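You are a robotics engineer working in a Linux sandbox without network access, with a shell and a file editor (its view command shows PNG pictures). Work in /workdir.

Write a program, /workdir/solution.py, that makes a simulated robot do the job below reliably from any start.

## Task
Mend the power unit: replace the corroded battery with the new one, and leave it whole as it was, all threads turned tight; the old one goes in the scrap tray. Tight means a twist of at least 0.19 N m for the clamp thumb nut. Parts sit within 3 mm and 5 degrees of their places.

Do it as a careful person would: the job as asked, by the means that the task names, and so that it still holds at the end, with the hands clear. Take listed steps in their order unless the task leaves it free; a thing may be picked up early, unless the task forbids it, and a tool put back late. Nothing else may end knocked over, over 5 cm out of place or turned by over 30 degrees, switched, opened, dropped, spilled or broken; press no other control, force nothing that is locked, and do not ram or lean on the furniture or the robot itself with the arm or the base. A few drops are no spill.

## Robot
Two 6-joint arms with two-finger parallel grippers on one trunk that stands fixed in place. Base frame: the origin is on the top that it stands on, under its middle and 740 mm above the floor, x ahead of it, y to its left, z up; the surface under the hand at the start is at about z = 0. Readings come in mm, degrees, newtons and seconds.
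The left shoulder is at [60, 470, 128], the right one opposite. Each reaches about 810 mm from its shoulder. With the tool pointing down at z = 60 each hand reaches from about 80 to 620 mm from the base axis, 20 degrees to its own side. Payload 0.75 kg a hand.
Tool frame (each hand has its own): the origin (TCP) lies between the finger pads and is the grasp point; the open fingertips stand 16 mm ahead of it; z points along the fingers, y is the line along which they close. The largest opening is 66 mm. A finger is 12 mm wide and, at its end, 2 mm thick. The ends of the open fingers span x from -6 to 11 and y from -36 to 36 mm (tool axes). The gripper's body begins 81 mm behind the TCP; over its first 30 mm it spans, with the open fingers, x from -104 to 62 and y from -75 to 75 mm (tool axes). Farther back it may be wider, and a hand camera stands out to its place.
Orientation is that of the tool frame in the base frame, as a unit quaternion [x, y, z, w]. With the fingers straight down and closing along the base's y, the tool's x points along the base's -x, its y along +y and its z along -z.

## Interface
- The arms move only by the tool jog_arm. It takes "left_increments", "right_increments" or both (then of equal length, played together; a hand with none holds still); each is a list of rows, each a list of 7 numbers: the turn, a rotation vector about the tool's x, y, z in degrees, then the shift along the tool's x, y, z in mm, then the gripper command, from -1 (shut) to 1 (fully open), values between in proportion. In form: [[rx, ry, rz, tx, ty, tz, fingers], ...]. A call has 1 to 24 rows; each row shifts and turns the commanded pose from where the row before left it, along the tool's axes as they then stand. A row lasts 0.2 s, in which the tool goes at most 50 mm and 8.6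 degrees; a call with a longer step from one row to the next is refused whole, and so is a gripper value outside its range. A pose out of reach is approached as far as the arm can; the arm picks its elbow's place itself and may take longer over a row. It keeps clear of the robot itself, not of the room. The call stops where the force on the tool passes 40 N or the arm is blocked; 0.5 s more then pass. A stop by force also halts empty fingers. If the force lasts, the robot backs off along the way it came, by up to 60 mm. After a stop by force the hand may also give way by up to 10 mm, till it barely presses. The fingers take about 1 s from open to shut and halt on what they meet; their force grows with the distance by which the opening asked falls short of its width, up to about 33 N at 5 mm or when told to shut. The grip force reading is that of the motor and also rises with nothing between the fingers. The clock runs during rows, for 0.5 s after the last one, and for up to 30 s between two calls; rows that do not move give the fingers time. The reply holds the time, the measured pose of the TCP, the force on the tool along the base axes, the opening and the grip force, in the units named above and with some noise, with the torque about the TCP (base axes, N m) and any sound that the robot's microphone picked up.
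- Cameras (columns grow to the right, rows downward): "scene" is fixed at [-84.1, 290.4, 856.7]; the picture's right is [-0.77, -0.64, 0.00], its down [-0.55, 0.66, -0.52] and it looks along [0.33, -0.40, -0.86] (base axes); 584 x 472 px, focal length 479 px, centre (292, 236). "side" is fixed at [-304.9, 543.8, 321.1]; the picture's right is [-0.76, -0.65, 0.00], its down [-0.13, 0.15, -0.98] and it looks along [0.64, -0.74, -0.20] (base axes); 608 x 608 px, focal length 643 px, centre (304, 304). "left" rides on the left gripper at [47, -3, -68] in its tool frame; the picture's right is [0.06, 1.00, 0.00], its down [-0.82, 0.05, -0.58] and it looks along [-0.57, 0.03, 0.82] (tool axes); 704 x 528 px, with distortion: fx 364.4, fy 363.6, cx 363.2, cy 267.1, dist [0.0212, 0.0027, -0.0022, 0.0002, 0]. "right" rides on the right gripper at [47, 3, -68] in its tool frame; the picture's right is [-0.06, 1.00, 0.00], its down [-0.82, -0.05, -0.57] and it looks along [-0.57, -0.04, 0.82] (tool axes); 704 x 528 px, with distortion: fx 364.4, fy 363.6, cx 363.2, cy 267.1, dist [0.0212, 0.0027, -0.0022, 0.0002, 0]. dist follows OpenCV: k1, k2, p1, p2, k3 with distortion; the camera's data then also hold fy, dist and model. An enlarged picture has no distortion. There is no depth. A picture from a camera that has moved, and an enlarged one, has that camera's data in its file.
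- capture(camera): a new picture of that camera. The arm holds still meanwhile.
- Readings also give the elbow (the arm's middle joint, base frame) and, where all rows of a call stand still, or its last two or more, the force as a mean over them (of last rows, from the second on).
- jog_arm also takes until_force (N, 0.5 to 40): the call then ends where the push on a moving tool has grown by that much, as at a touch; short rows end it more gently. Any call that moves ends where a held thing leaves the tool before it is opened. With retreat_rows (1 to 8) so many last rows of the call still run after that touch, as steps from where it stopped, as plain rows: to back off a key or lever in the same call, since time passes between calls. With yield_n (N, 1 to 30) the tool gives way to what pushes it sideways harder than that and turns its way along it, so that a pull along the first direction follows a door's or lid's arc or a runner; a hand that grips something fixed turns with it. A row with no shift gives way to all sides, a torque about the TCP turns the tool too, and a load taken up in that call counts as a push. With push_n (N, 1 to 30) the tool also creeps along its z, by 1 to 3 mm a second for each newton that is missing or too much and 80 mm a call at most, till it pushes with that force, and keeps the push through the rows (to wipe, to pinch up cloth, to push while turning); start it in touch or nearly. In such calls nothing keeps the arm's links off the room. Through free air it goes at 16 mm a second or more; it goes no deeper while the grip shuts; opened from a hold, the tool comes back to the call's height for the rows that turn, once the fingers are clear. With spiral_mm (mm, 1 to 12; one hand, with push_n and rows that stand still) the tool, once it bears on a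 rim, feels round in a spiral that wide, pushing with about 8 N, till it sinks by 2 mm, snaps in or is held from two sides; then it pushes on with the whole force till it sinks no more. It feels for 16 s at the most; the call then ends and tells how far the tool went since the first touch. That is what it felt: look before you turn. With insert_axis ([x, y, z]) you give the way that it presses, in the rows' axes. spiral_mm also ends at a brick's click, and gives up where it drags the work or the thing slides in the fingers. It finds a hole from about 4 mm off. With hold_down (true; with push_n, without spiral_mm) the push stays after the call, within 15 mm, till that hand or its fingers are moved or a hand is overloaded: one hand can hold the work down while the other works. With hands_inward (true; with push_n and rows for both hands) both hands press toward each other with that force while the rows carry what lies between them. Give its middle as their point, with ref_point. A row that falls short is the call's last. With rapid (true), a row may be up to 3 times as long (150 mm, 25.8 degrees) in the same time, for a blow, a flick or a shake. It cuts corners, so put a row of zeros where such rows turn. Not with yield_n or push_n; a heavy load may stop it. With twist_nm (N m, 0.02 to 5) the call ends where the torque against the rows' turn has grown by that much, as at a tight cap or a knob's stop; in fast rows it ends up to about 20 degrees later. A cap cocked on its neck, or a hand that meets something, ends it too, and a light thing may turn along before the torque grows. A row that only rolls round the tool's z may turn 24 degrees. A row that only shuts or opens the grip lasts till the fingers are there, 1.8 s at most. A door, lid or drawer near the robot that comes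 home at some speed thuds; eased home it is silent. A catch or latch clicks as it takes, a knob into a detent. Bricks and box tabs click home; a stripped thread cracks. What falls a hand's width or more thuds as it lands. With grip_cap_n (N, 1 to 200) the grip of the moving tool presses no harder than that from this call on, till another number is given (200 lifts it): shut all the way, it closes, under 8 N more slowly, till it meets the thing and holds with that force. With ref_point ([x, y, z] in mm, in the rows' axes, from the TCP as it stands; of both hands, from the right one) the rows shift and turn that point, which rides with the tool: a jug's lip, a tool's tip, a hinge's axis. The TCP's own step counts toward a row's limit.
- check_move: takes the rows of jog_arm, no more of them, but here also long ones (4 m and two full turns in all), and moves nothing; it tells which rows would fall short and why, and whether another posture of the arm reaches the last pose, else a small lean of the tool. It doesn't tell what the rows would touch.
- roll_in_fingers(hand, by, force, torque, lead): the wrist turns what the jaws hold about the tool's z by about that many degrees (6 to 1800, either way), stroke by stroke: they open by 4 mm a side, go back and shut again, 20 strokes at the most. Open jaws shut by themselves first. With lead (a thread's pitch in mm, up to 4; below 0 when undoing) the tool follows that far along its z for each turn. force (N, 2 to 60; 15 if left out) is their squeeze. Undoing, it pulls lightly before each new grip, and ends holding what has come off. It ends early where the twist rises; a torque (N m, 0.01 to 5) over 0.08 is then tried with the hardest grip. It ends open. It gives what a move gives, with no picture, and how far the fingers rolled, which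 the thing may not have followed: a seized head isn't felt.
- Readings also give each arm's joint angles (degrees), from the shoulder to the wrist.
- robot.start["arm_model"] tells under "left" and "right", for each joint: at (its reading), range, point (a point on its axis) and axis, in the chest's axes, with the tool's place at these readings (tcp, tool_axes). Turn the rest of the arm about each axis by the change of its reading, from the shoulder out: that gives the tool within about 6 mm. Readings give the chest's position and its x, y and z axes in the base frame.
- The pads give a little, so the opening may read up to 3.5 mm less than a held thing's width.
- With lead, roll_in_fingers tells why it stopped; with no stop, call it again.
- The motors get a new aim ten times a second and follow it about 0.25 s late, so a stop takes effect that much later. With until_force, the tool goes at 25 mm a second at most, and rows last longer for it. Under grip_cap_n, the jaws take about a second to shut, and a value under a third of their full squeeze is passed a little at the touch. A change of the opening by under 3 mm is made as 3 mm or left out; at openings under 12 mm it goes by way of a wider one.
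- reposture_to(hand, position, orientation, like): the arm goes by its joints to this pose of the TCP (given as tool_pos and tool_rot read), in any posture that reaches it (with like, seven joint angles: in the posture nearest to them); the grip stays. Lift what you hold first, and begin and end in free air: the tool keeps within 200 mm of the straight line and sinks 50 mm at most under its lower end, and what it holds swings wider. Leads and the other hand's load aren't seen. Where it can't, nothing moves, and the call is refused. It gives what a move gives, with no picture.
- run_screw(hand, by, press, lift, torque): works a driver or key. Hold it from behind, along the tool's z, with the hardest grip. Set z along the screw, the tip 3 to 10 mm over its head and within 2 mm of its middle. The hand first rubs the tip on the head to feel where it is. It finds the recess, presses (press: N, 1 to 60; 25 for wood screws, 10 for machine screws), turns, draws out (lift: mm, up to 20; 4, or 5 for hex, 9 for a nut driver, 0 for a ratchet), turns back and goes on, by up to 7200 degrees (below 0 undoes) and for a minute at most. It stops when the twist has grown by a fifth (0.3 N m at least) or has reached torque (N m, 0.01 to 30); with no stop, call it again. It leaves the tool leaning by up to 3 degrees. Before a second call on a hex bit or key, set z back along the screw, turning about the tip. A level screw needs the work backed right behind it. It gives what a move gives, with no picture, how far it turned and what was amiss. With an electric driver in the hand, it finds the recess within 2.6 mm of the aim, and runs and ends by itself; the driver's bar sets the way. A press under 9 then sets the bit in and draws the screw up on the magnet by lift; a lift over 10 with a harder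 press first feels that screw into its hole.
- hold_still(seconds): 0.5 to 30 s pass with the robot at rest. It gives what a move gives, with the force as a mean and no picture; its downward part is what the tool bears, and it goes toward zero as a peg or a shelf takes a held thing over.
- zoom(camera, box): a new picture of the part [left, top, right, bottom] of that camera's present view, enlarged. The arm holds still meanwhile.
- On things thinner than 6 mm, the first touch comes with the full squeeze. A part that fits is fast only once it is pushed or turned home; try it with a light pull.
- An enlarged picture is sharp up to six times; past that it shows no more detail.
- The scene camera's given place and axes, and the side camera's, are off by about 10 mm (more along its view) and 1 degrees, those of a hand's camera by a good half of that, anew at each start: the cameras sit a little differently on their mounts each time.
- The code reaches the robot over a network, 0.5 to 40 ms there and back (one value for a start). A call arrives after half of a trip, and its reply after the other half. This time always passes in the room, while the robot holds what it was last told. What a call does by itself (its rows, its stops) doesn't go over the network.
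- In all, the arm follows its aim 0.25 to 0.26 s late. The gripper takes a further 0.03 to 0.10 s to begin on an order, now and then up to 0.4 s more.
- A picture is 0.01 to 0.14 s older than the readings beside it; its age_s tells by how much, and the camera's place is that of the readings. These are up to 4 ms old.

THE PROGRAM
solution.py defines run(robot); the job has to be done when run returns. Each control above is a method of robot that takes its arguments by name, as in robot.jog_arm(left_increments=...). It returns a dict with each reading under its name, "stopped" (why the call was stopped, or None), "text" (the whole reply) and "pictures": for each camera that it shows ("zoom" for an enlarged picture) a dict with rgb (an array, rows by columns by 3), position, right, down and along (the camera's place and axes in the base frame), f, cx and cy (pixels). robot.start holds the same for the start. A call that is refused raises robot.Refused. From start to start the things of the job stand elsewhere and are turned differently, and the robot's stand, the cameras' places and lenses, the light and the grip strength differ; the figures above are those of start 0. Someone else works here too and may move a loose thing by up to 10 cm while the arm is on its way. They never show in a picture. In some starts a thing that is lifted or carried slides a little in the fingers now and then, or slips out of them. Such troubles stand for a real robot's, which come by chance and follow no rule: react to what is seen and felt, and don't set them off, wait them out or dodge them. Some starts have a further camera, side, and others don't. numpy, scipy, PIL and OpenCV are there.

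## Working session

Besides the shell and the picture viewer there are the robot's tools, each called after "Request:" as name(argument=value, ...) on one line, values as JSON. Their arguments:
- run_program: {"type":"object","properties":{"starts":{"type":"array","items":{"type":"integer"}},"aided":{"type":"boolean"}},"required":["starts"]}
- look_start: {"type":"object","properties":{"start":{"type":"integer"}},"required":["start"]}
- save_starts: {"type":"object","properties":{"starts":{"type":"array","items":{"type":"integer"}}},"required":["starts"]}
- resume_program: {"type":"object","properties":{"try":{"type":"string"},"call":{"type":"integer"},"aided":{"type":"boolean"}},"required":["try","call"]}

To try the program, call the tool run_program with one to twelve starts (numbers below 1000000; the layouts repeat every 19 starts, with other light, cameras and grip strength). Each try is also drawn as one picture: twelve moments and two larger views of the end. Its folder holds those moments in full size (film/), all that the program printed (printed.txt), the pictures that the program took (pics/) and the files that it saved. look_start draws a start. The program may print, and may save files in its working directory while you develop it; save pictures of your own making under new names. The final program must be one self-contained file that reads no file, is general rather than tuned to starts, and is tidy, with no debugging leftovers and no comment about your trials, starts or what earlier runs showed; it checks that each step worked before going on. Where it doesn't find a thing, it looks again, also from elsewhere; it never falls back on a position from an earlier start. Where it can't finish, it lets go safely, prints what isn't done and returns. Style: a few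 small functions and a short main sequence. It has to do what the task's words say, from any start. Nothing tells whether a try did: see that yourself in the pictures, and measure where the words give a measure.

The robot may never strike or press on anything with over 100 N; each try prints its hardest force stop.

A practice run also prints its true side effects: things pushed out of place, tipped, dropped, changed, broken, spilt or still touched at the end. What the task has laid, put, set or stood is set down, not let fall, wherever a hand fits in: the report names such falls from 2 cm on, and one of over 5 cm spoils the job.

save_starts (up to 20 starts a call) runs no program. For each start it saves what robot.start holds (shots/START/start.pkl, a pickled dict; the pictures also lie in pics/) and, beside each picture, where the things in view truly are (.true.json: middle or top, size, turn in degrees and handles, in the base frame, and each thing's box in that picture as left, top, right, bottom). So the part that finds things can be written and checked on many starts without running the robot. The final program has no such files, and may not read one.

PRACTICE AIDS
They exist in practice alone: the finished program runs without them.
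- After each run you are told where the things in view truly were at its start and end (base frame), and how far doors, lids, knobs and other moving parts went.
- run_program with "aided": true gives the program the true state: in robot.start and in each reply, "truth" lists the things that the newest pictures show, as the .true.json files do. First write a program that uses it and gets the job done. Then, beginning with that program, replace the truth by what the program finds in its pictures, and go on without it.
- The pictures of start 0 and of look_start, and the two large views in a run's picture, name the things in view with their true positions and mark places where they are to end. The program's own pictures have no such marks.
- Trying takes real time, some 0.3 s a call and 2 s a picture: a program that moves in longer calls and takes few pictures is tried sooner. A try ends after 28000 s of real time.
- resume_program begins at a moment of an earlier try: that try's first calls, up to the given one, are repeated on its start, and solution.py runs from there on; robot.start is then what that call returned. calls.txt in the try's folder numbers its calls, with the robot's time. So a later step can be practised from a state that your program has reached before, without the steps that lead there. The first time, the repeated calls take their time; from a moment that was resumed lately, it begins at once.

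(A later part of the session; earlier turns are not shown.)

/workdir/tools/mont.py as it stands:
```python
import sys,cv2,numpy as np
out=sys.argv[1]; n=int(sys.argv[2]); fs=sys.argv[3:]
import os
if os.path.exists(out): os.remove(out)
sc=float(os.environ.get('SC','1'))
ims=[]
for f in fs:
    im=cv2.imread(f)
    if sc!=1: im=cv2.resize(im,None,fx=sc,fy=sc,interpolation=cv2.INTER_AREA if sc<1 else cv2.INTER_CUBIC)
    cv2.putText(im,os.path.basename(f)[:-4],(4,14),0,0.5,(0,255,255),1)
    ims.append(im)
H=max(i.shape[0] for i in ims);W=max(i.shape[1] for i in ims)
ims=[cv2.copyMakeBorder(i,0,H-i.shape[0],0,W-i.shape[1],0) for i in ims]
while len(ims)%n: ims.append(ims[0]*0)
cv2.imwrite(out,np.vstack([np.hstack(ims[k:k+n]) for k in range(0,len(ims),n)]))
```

Request:
run_program(starts=[0,1,2,3,4,5,6,7,8,10,11,15], aided=true)

```text
start 0: the program ran to its end; ended at 771 s after 486 calls; force stops 0; side effects: none; picture: runs/068_start0/film.png
truly, at the start (base frame, mm): new battery middle [218.0, 176.0, 28.0], turned 94.0 degrees; battery clamp bar middle [213.0, -80.0, 64.0], turned -90.0 degrees; clamp thumb nut middle [213.0, -12.0, 75.0], turned -90.0 degrees; clamp thumb nut middle [213.0, -148.0, 75.0], turned -90.0 degrees; battery connector middle [242.0, -80.0, 72.0], turned -90.0 degrees; corroded battery middle [213.0, -80.0, 35.0], turned -90.0 degrees; scrap tray top [251.0, -340.0, 4.0], turned -90.0 degrees; lock power unit middle [241.0, -50.0, 39.0], turned -90.0 degrees; leaflet middle [501.0, -3.0, 133.0], turned -98.0 degrees; scrap tray middle [251.0, -340.0, 15.0], turned -90.0 degrees
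truly, at the end (base frame, mm): new battery middle [213.0, -81.0, 35.0], turned -90.0 degrees; battery clamp bar middle [212.0, -81.0, 64.0], turned -90.0 degrees; clamp thumb nut middle [213.0, -12.0, 81.0], turned -126.0 degrees; clamp thumb nut middle [145.0, -244.0, 6.0], turned -102.0 degrees; battery connector middle [242.0, -80.0, 72.0], turned -90.0 degrees; corroded battery middle [254.0, -340.0, 32.0], turned 90.0 degrees; scrap tray top [251.0, -340.0, 4.0], turned -90.0 degrees; lock power unit middle [241.0, -50.0, 39.0], turned -90.0 degrees; leaflet middle [501.0, -3.0, 133.0], turned -98.0 degrees; scrap tray middle [251.0, -340.0, 15.0], turned -90.0 degrees

start 1: the program crashed; ended at 605 s after 353 calls; force stops 0; side effects: none; picture: runs/068_start1/film.png
truly, at the start (base frame, mm): new battery middle [435.0, 88.0, 28.0], turned 110.0 degrees; battery clamp bar middle [263.0, -80.0, 64.0], turned -90.0 degrees; clamp thumb nut middle [263.0, -12.0, 75.0], turned -90.0 degrees; clamp thumb nut middle [263.0, -148.0, 75.0], turned -90.0 degrees; battery connector middle [292.0, -80.0, 72.0], turned -90.0 degrees; corroded battery middle [263.0, -80.0, 35.0], turned -90.0 degrees; scrap tray top [301.0, -340.0, 4.0], turned -90.0 degrees; lock power unit middle [291.0, -50.0, 39.0], turned -90.0 degrees; scrap tray middle [301.0, -340.0, 15.0], turned -90.0 degrees; leaflet middle [643.0, -8.0, 133.0], turned -89.0 degrees
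truly, at the end (base frame, mm): new battery middle [132.0, 41.0, 28.0], turned 14.0 degrees; battery clamp bar middle [169.0, -82.0, 5.0], turned -89.0 degrees; clamp thumb nut middle [165.0, -17.0, 16.0], turned 42.0 degrees; clamp thumb nut middle [297.0, -249.0, 12.0], turned 176.0 degrees; battery connector middle [83.0, -85.0, 13.0], turned -63.0 degrees; corroded battery middle [304.0, -344.0, 32.0], turned -89.0 degrees; scrap tray top [301.0, -342.0, 4.0], turned -90.0 degrees; scrap tray middle [301.0, -342.0, 15.0], turned -90.0 degrees; terminal block middle [636.0, 530.0, 8.0], turned -83.0 degrees
Traceback (most recent call last):
  File "solution.py", line 1198, in run
    if 'experiment' in globals(): return experiment(bench)
                                         ~~~~~~~~~~^^^^^^^
  File "solution.py", line 1234, in experiment
    try: step[1](bench, *step[2:])
         ~~~~~~~^^^^^^^^^^^^^^^^^^
  File "solution.py", line 979, in put_in
    arm = fetch(bench, part)
  File "solution.py", line 948, in fetch
    helper, arm = bench.nearest(part.pose), bench.nearest(bench.seat(part))
                  ~~~~~~~~~~~~~^^^^^^^^^^^
  File "solution.py", line 678, in nearest
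    return min(self.arms, key=lambda arm: arm.distance(T))
  File "solution.py", line 678, in <lambda>
    return min(self.arms, key=lambda arm: arm.distance(T))
                                          ~~~~~~~~~~~~^^^
  File "solution.py", line 438, in distance
    return norm(T[:2, 3] - self.shoulder[:2])
                ~^^^^^^^
TypeError: 'NoneType' object is not subscriptable

start 2: the program ran to its end; ended at 748 s after 464 calls; force stops 0; side effects: none; picture: runs/068_start2/film.png
truly, at the start (base frame, mm): new battery middle [262.0, 190.0, 28.0], turned 36.0 degrees; battery clamp bar middle [213.0, -80.0, 64.0], turned -90.0 degrees; clamp thumb nut middle [213.0, -12.0, 75.0], turned -90.0 degrees; clamp thumb nut middle [213.0, -148.0, 75.0], turned -90.0 degrees; battery connector middle [242.0, -80.0, 72.0], turned -90.0 degrees; corroded battery middle [213.0, -80.0, 35.0], turned -90.0 degrees; scrap tray top [251.0, -340.0, 4.0], turned -90.0 degrees; lock power unit middle [241.0, -50.0, 39.0], turned -90.0 degrees; leaflet middle [567.0, 17.0, 133.0], turned -85.0 degrees; scrap tray middle [251.0, -340.0, 15.0], turned -90.0 degrees; product box middle [646.0, -570.0, 30.0], turned -93.0 degrees
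truly, at the end (base frame, mm): new battery middle [213.0, -80.0, 35.0], turned -90.0 degrees; battery clamp bar middle [79.0, -222.0, 5.0], turned -64.0 degrees; clamp thumb nut middle [124.0, -53.0, 6.0], turned -133.0 degrees; clamp thumb nut middle [142.0, -257.0, 6.0], turned -121.0 degrees; battery connector middle [255.0, -96.0, 72.0], turned -89.0 degrees; corroded battery middle [251.0, -337.0, 32.0], turned -89.0 degrees; scrap tray top [251.0, -340.0, 4.0], turned -90.0 degrees; lock power unit middle [241.0, -50.0, 39.0], turned -90.0 degrees; scrap tray middle [251.0, -340.0, 15.0], turned -90.0 degrees; leaflet middle [567.0, 17.0, 133.0], turned -85.0 degrees; terminal block middle [586.0, 530.0, 8.0], turned -83.0 degrees; sealed screw tub middle [646.0, 430.0, 32.0], turned -86.0 degrees

start 3: the program ran to its end; ended at 573 s after 339 calls; force stops 0; side effects: none; picture: runs/068_start3/film.png
truly, at the start (base frame, mm): new battery middle [385.0, 121.0, 28.0], turned -28.0 degrees; battery clamp bar middle [263.0, -130.0, 64.0], turned -90.0 degrees; clamp thumb nut middle [263.0, -62.0, 75.0], turned -90.0 degrees; clamp thumb nut middle [263.0, -198.0, 75.0], turned -90.0 degrees; battery connector middle [292.0, -130.0, 72.0], turned -90.0 degrees; corroded battery middle [263.0, -130.0, 35.0], turned -90.0 degrees; scrap tray top [301.0, -390.0, 4.0], turned -90.0 degrees; lock power unit middle [291.0, -100.0, 39.0], turned -90.0 degrees; leaflet middle [586.0, -113.0, 133.0], turned -100.0 degrees; scrap tray middle [301.0, -390.0, 15.0], turned -90.0 degrees
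truly, at the end (base frame, mm): new battery middle [172.0, -1.0, 28.0], turned -90.0 degrees; battery clamp bar middle [217.0, -246.0, 28.0], turned -145.0 degrees; clamp thumb nut middle [307.0, -194.0, 19.0], turned -111.0 degrees; clamp thumb nut middle [236.0, -201.0, 19.0], turned 2.0 degrees; battery connector middle [174.0, -132.0, 13.0], turned -90.0 degrees; corroded battery middle [287.0, -275.0, 44.0], turned -90.0 degrees; scrap tray top [302.0, -399.0, 4.0], turned -90.0 degrees; scrap tray middle [302.0, -399.0, 15.0], turned -90.0 degrees; lock power unit middle [291.0, -100.0, 39.0], turned -90.0 degrees; leaflet middle [586.0, -113.0, 133.0], turned -100.0 degrees

start 4: the program ran to its end; ended at 584 s after 349 calls; force stops 0; side effects: none; picture: runs/068_start4/film.png
truly, at the start (base frame, mm): new battery middle [397.0, 210.0, 28.0], turned -33.0 degrees; battery clamp bar middle [263.0, -30.0, 64.0], turned -90.0 degrees; clamp thumb nut middle [263.0, 38.0, 75.0], turned -90.0 degrees; clamp thumb nut middle [263.0, -98.0, 75.0], turned -90.0 degrees; battery connector middle [292.0, -30.0, 72.0], turned -90.0 degrees; corroded battery middle [263.0, -30.0, 35.0], turned -90.0 degrees; scrap tray top [301.0, -290.0, 4.0], turned -90.0 degrees; lock power unit middle [291.0, 0.0, 39.0], turned -90.0 degrees; scrap tray middle [301.0, -290.0, 15.0], turned -90.0 degrees; leaflet middle [597.0, -112.0, 133.0], turned -94.0 degrees
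truly, at the end (base frame, mm): new battery middle [162.0, 11.0, 28.0], turned -90.0 degrees; battery clamp bar middle [122.0, -98.0, 5.0], turned -97.0 degrees; clamp thumb nut middle [174.0, 102.0, 6.0], turned -151.0 degrees; clamp thumb nut middle [210.0, -166.0, 6.0], turned -98.0 degrees; battery connector middle [171.0, -98.0, 13.0], turned -90.0 degrees; corroded battery middle [304.0, -271.0, 53.0], turned -90.0 degrees; scrap tray top [301.0, -290.0, 4.0], turned -90.0 degrees; scrap tray middle [301.0, -290.0, 15.0], turned -90.0 degrees

start 5: the program ran to its end; ended at 625 s after 391 calls; force stops 0; side effects: none; picture: runs/068_start5/film.png
truly, at the start (base frame, mm): new battery middle [202.0, 155.0, 28.0], turned -169.0 degrees; battery clamp bar middle [213.0, -80.0, 64.0], turned -90.0 degrees; clamp thumb nut middle [213.0, -12.0, 75.0], turned -90.0 degrees; clamp thumb nut middle [213.0, -148.0, 75.0], turned -90.0 degrees; battery connector middle [242.0, -80.0, 72.0], turned -90.0 degrees; corroded battery middle [213.0, -80.0, 35.0], turned -90.0 degrees; scrap tray top [251.0, -340.0, 4.0], turned -90.0 degrees; lock power unit middle [241.0, -50.0, 39.0], turned -90.0 degrees; leaflet middle [593.0, 23.0, 133.0], turned -84.0 degrees; scrap tray middle [251.0, -340.0, 15.0], turned -90.0 degrees
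truly, at the end (base frame, mm): new battery middle [212.0, -80.0, 35.0], turned -90.0 degrees; battery clamp bar middle [18.0, -221.0, 5.0], turned -85.0 degrees; clamp thumb nut middle [71.0, -132.0, 6.0], turned -19.0 degrees; clamp thumb nut middle [139.0, -250.0, 6.0], turned -121.0 degrees; battery connector middle [130.0, -180.0, 13.0], turned -90.0 degrees; corroded battery middle [250.0, -341.0, 32.0], turned -90.0 degrees; scrap tray top [251.0, -340.0, 4.0], turned -90.0 degrees; scrap tray middle [251.0, -340.0, 15.0], turned -90.0 degrees; lock power unit middle [241.0, -50.0, 39.0], turned -90.0 degrees; terminal block middle [586.0, 530.0, 8.0], turned -83.0 degrees

start 6: the program ran to its end; ended at 817 s after 492 calls; force stops 0; side effects: pu bar is still touched; picture: runs/068_start6/film.png
truly, at the start (base frame, mm): new battery middle [333.0, 220.0, 28.0], turned -152.0 degrees; battery clamp bar middle [263.0, -130.0, 64.0], turned -90.0 degrees; clamp thumb nut middle [263.0, -62.0, 75.0], turned -90.0 degrees; clamp thumb nut middle [263.0, -198.0, 75.0], turned -90.0 degrees; battery connector middle [292.0, -130.0, 72.0], turned -90.0 degrees; corroded battery middle [263.0, -130.0, 35.0], turned -90.0 degrees; scrap tray top [301.0, -390.0, 4.0], turned -90.0 degrees; lock power unit middle [291.0, -100.0, 39.0], turned -90.0 degrees; scrap tray middle [301.0, -390.0, 15.0], turned -90.0 degrees; leaflet middle [584.0, -224.0, 133.0], turned -76.0 degrees
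truly, at the end (base frame, mm): new battery middle [248.0, -135.0, 45.0], turned -112.0 degrees; battery clamp bar middle [262.0, -130.0, 97.0], turned -90.0 degrees; clamp thumb nut middle [123.0, -73.0, 6.0], turned 147.0 degrees; clamp thumb nut middle [210.0, -261.0, 6.0], turned -87.0 degrees; battery connector middle [172.0, -133.0, 13.0], turned -90.0 degrees; corroded battery middle [304.0, -389.0, 32.0], turned -89.0 degrees; scrap tray top [301.0, -390.0, 4.0], turned -90.0 degrees; lock power unit middle [290.0, -101.0, 39.0], turned -91.0 degrees; scrap tray middle [301.0, -390.0, 15.0], turned -90.0 degrees; leaflet middle [584.0, -224.0, 133.0], turned -76.0 degrees

start 7: the program ran to its end; ended at 545 s after 316 calls; force stops 0; side effects: none; picture: runs/068_start7/film.png
truly, at the start (base frame, mm): new battery middle [249.0, 99.0, 28.0], turned 137.0 degrees; battery clamp bar middle [213.0, -180.0, 64.0], turned -90.0 degrees; clamp thumb nut middle [213.0, -112.0, 75.0], turned -90.0 degrees; clamp thumb nut middle [213.0, -248.0, 75.0], turned -90.0 degrees; battery connector middle [242.0, -180.0, 72.0], turned -90.0 degrees; corroded battery middle [213.0, -180.0, 35.0], turned -90.0 degrees; scrap tray top [251.0, -440.0, 4.0], turned -90.0 degrees; scrap tray middle [251.0, -440.0, 15.0], turned -90.0 degrees; terminal block middle [586.0, 430.0, 8.0], turned -83.0 degrees; sealed screw tub middle [646.0, 330.0, 32.0], turned -86.0 degrees; lock power unit middle [241.0, -150.0, 39.0], turned -90.0 degrees; leaflet middle [524.0, -150.0, 133.0], turned -94.0 degrees
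truly, at the end (base frame, mm): new battery middle [148.0, 19.0, 28.0], turned 0.0 degrees; battery clamp bar middle [71.0, -182.0, 5.0], turned -91.0 degrees; clamp thumb nut middle [131.0, -81.0, 6.0], turned -94.0 degrees; clamp thumb nut middle [69.0, -251.0, 16.0], turned 49.0 degrees; battery connector middle [129.0, -181.0, 13.0], turned -90.0 degrees; corroded battery middle [234.0, -320.0, 28.0], turned 159.0 degrees; scrap tray top [251.0, -444.0, 4.0], turned -91.0 degrees; scrap tray middle [251.0, -444.0, 15.0], turned -91.0 degrees; lock power unit middle [240.0, -151.0, 39.0], turned -90.0 degrees; leaflet middle [524.0, -150.0, 133.0], turned -94.0 degrees; terminal block middle [586.0, 430.0, 8.0], turned -83.0 degrees

start 8: the program ran to its end; ended at 113 s after 54 calls; force stops 0; side effects: none; picture: runs/068_start8/film.png
truly, at the start (base frame, mm): new battery middle [317.0, 179.0, 28.0], turned 3.0 degrees; battery clamp bar middle [263.0, -30.0, 64.0], turned -90.0 degrees; clamp thumb nut middle [263.0, 38.0, 75.0], turned -90.0 degrees; clamp thumb nut middle [263.0, -98.0, 75.0], turned -90.0 degrees; battery connector middle [292.0, -30.0, 72.0], turned -90.0 degrees; corroded battery middle [263.0, -30.0, 35.0], turned -90.0 degrees; scrap tray top [301.0, -290.0, 4.0], turned -90.0 degrees; lock power unit middle [291.0, 0.0, 39.0], turned -90.0 degrees; scrap tray middle [301.0, -290.0, 15.0], turned -90.0 degrees; leaflet middle [529.0, -107.0, 133.0], turned -76.0 degrees
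truly, at the end (base frame, mm): new battery middle [372.0, 206.0, 28.0], turned 3.0 degrees; battery clamp bar middle [263.0, -30.0, 64.0], turned -90.0 degrees; clamp thumb nut middle [263.0, 38.0, 75.0], turned -90.0 degrees; clamp thumb nut middle [263.0, -98.0, 75.0], turned -90.0 degrees; battery connector middle [292.0, -30.0, 72.0], turned -90.0 degrees; corroded battery middle [263.0, -30.0, 35.0], turned -90.0 degrees; scrap tray top [301.0, -290.0, 4.0], turned -90.0 degrees; lock power unit middle [291.0, 0.0, 39.0], turned -90.0 degrees; scrap tray middle [301.0, -290.0, 15.0], turned -90.0 degrees; leaflet middle [529.0, -107.0, 133.0], turned -76.0 degrees

start 10: the program ran to its end; ended at 547 s after 310 calls; force stops 0; side effects: pu old was dropped, not set down; picture: runs/068_start10/film.png
truly, at the start (base frame, mm): new battery middle [341.0, 100.0, 28.0], turned 102.0 degrees; battery clamp bar middle [263.0, -180.0, 64.0], turned -90.0 degrees; clamp thumb nut middle [263.0, -112.0, 75.0], turned -90.0 degrees; clamp thumb nut middle [263.0, -248.0, 75.0], turned -90.0 degrees; battery connector middle [292.0, -180.0, 72.0], turned -90.0 degrees; corroded battery middle [263.0, -180.0, 35.0], turned -90.0 degrees; scrap tray top [301.0, -440.0, 4.0], turned -90.0 degrees; terminal block middle [636.0, 430.0, 8.0], turned -83.0 degrees; scrap tray middle [301.0, -440.0, 15.0], turned -90.0 degrees; sealed screw tub middle [696.0, 330.0, 32.0], turned -86.0 degrees; leaflet middle [543.0, -189.0, 133.0], turned -91.0 degrees; lock power unit middle [291.0, -150.0, 39.0], turned -90.0 degrees
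truly, at the end (base frame, mm): new battery middle [182.0, 0.0, 28.0], turned -90.0 degrees; battery clamp bar middle [137.0, -247.0, 5.0], turned -91.0 degrees; clamp thumb nut middle [226.0, -80.0, 19.0], turned -108.0 degrees; clamp thumb nut middle [135.0, -310.0, 16.0], turned 40.0 degrees; battery connector middle [178.0, -174.0, 13.0], turned -90.0 degrees; corroded battery middle [258.0, -335.0, 28.0], turned -35.0 degrees; scrap tray top [303.0, -465.0, 4.0], turned -85.0 degrees; lock power unit middle [291.0, -150.0, 39.0], turned -90.0 degrees; scrap tray middle [303.0, -465.0, 15.0], turned -85.0 degrees; leaflet middle [543.0, -189.0, 133.0], turned -91.0 degrees

start 11: the program ran to its end; ended at 553 s after 315 calls; force stops 0; side effects: pu old was dropped, not set down; picture: runs/068_start11/film.png
truly, at the start (base frame, mm): new battery middle [166.0, 110.0, 28.0], turned -77.0 degrees; battery clamp bar middle [213.0, -180.0, 64.0], turned -90.0 degrees; clamp thumb nut middle [213.0, -112.0, 75.0], turned -90.0 degrees; clamp thumb nut middle [213.0, -248.0, 75.0], turned -90.0 degrees; battery connector middle [242.0, -180.0, 72.0], turned -90.0 degrees; corroded battery middle [213.0, -180.0, 35.0], turned -90.0 degrees; scrap tray top [251.0, -440.0, 4.0], turned -90.0 degrees; terminal block middle [586.0, 430.0, 8.0], turned -83.0 degrees; scrap tray middle [251.0, -440.0, 15.0], turned -90.0 degrees; sealed screw tub middle [646.0, 330.0, 32.0], turned -86.0 degrees; leaflet middle [497.0, -245.0, 133.0], turned -99.0 degrees
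truly, at the end (base frame, mm): new battery middle [151.0, 21.0, 28.0], turned 0.0 degrees; battery clamp bar middle [89.0, -245.0, 5.0], turned -90.0 degrees; clamp thumb nut middle [94.0, -179.0, 16.0], turned 21.0 degrees; clamp thumb nut middle [-9.0, -121.0, 12.0], turned 105.0 degrees; battery connector middle [128.0, -177.0, 13.0], turned -90.0 degrees; corroded battery middle [235.0, -429.0, 32.0], turned -89.0 degrees; scrap tray top [251.0, -440.0, 4.0], turned -90.0 degrees; scrap tray middle [251.0, -440.0, 15.0], turned -90.0 degrees; lock power unit middle [241.0, -150.0, 39.0], turned -90.0 degrees; leaflet middle [497.0, -245.0, 133.0], turned -99.0 degrees; terminal block middle [586.0, 430.0, 8.0], turned -83.0 degrees

start 15: the program ran to its end; ended at 564 s after 326 calls; force stops 0; side effects: none; picture: runs/068_start15/film.png
truly, at the start (base frame, mm): new battery middle [398.0, 220.0, 28.0], turned 93.0 degrees; battery clamp bar middle [263.0, -130.0, 64.0], turned -90.0 degrees; clamp thumb nut middle [263.0, -62.0, 75.0], turned -90.0 degrees; clamp thumb nut middle [263.0, -198.0, 75.0], turned -90.0 degrees; battery connector middle [292.0, -130.0, 72.0], turned -90.0 degrees; corroded battery middle [263.0, -130.0, 35.0], turned -90.0 degrees; scrap tray top [301.0, -390.0, 4.0], turned -90.0 degrees; lock power unit middle [291.0, -100.0, 39.0], turned -90.0 degrees; scrap tray middle [301.0, -390.0, 15.0], turned -90.0 degrees; leaflet middle [574.0, -145.0, 133.0], turned -105.0 degrees
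truly, at the end (base frame, mm): new battery middle [179.0, 3.0, 28.0], turned -90.0 degrees; battery clamp bar middle [191.0, -256.0, 14.0], turned 0.0 degrees; clamp thumb nut middle [186.0, -66.0, 12.0], turned 40.0 degrees; clamp thumb nut middle [230.0, -264.0, 6.0], turned -4.0 degrees; battery connector middle [172.0, -129.0, 13.0], turned -91.0 degrees; corroded battery middle [263.0, -133.0, 40.0], turned -90.0 degrees; scrap tray top [301.0, -390.0, 4.0], turned -90.0 degrees; lock power unit middle [291.0, -100.0, 39.0], turned -90.0 degrees; scrap tray middle [301.0, -390.0, 15.0], turned -90.0 degrees; leaflet middle [574.0, -145.0, 133.0], turned -105.0 degrees
```

```bash
cd /workdir; for d in runs/068*; do echo ${d:9}; grep -h "DROP\|LIES\|Traceback\|  !! " $d/dbg.txt | grep -v slipped | cut -c4-110 | sed 's/  */ /g; s/| unit.*//' | paste -sd' ' | sed 's/DROP/\n  /g'; done | grep -v '^ *$' | cut -c1-170
```

```text
start0
   clamp bar [-0.2 2.2 81.7 0.9 -0.3 -0.1] LIES BAR [213 -81 64]y-90t0  
   thumb nut [-2.1 67.7 83.8 0.8 -0.1 0.5] LIES NUT1 [213 -12 81]y-126t0 [ 145 -244 6]y-102t0  
   connector [29.6 1.6 59.5 0.2 -0.3 -0.2]
start1
   new battery [-96. 113.2 107.9 16.7 -11.5 101.5] LIES fetch [132 41 28]y14t0  
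   connector [-27.1 3.6 94.2 -0.6 -0.1 -0. ] LIES conn [ 83 -85 13]y-63t0  
   thumb nut [ -36.1 -106.7 97.9 0.3 -0.9 46.8] LIES nut0 [263 -12 75]y-90t0 [ 297 -249 12]y176t90  
   thumb nut [ 2.3 64.8 92.5 -0. -0.6 -130.1] LIES nut1 [262 -16 82]y39t20 [ 297 -249 12]y176t90  
   clamp bar [-92.4 1.6 21.4 -0.7 -0.6 0.2] LIES bar [169 -82 5]y-89t0  
   old battery [-0.7 -0.6 14.2 -0.5 0.2 -0. ]
start10
   thumb nut [ -1.9 -67.7 96.9 1. 0.9 -145.3] LIES nut0 [ 263 -112 75]y-90t0 [ 263 -248 81]y38t0  
   thumb nut [-62.5 85.2 96.2 -0.4 -0. 37.3] LIES nut1 [226 -80 19]y-108t90 [ 263 -248 81]y38t0  
   clamp bar [-126.9 -65.8 7.6 -0.2 0.2 -0. ] 
   old battery [ 14.6 -125.1 93.2 -0.5 1.3 0.2] LIES old [ 258 -335 28]y-35t0 
start11
   thumb nut [-84.2 -70.3 94. -0.5 0.2 12.6] LIES nut0 [ 213 -112 75]y-90t0 [ -9 -121 12]y105t90  
   thumb nut [ -0.9 69.3 94.6 -0.3 0.9 -133.5] LIES nut1 [ 214 -106 82]y3t42 [ -9 -121 12]y105t90  
   clamp bar [-123. -69.3 10.1 -0.9 -0.3 0.1] LIES bar [ 89 -245 5]y-90t0  
   old battery [ 25. -188.7 97.4 -0.1 0.2 -0.4] LIES old [ 235 -429 32]y-89t0 
start15
   thumb nut [ -29.9 -107.7 99.7 0.3 -0.3 53.8] LIES nut0 [263 -62 75]y-90t0 [ 230 -264 6]y-4t180  
   thumb nut [ -74.3 64.8 94.7 0.4 0.1 -162.1] LIES nut1 [186 -66 12]y40t90 [ 230 -264 6]y-4t180  
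   clamp bar [-0.2 -2.1 81.2 -0.3 0. 0.1] 
   old battery [-3.3 -5.8 32.7 -2.3 0.2 -0.3] LIES old [ 263 -133 40]y-90t7 
start2
   clamp bar [ -97.2 -133.1 97. 0.2 0.5 -0.3] LIES BAR [ 79 -222 5]y-64t180  
   thumb nut [-51.4 20.2 100.7 -0.5 0.3 33. ] LIES NUT1 [124 -53 6]y-133t180 [ 142 -257 6]y-121t0  
   connector [ 42.4 -16.5 91.7 0.1 0.7 0.1] LIES CONN [255 -96 72]y-89t0 
start3
   thumb nut [-25.9 -99.3 98. 0.2 -0.3 59.5] LIES nut0 [263 -62 75]y-85t0 [ 236 -229 30]y-23t0  
   thumb nut [ -0.5 69.2 89.5 0.1 0.2 -133.8] LIES nut1 [263 -62 81]y22t0 [ 236 -229 30]y-23t0  
   clamp bar [-1.2 -0.8 68.5 -0.8 0.3 0. ] LIES bar [ 262 -131 64]y-90t0  
   old battery [ 24.5 -172.8 96.9 0.2 0.5 -0.2] LIES old [ 287 -275 44]y-90t23 
start4
   clamp bar [-148.2 -70.6 68.4 0.6 -0.3 -0.4] LIES bar [122 -98 5]y-97t0  
   old battery [-1. -0.6 12.9 -0.7 0.1 0.3] ! #341 the old battery is not where it was thought to be < look look glance set_down carry scrap experiment ! #349 the old bat
start5
! #391 the clamp bar is not where it was thought to be < look look watch reach_for pick_up put_in experimen
start6
   new battery [-13.2 18.2 96.3 0.1 0.2 0.2] LIES NEW [ 248 -139 46]y-109t20  
   clamp bar [ 0.9 -0.6 69.2 -0.1 0.1 -0.1] ! #426 stopped in row 3 (right hand): the force on the tool changed by as much as was asked; the commanded  ! #442 stopped in 
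start7
! #64 the new battery is not where it was thought to be < look look glance set_down carry fetch experiment LIES nut0 [ 212 -112 75]y-90t0 [ 211 -248 81]y49t0  LIES old [ 
start8
! #54 the new battery is not where it was thought to be < look look watch reach_for pick_up carry fetch
```

```bash
cd /workdir; ls runs/068*/D_*_0.jpg | sed 's|runs/068_start||; s|/D_| |; s|_0.jpg||' | paste -sd,; SC=0.48 python3 tools/mont.py /tmp/a.png 3 runs/068_start3/D_old_0.jpg runs/068_start6/D_NEW_0.jpg runs/068_start15/D_old_0.jpg runs/068_start2/D_CONN_0.jpg runs/068_start10/D_old_1.jpg runs/068_start15/D_nut1_1.jpg runs/067_start58/L057.jpg runs/067_start58/L058.jpg runs/068_start11/D_nut1_1.jpg
```

```text
0 BAR,0 NUT1,1 bar,1 conn,1 fetch,1 nut0,1 nut1,10 nut0,10 nut1,10 old,11 bar,11 nut0,11 nut1,11 old,15 nut0,15 nut1,15 old,2 BAR,2 CONN,2 NUT1,3 bar,3 nut0,3 nut1,3 old,4 bar,6 NEW,7 nut0,7 old
```

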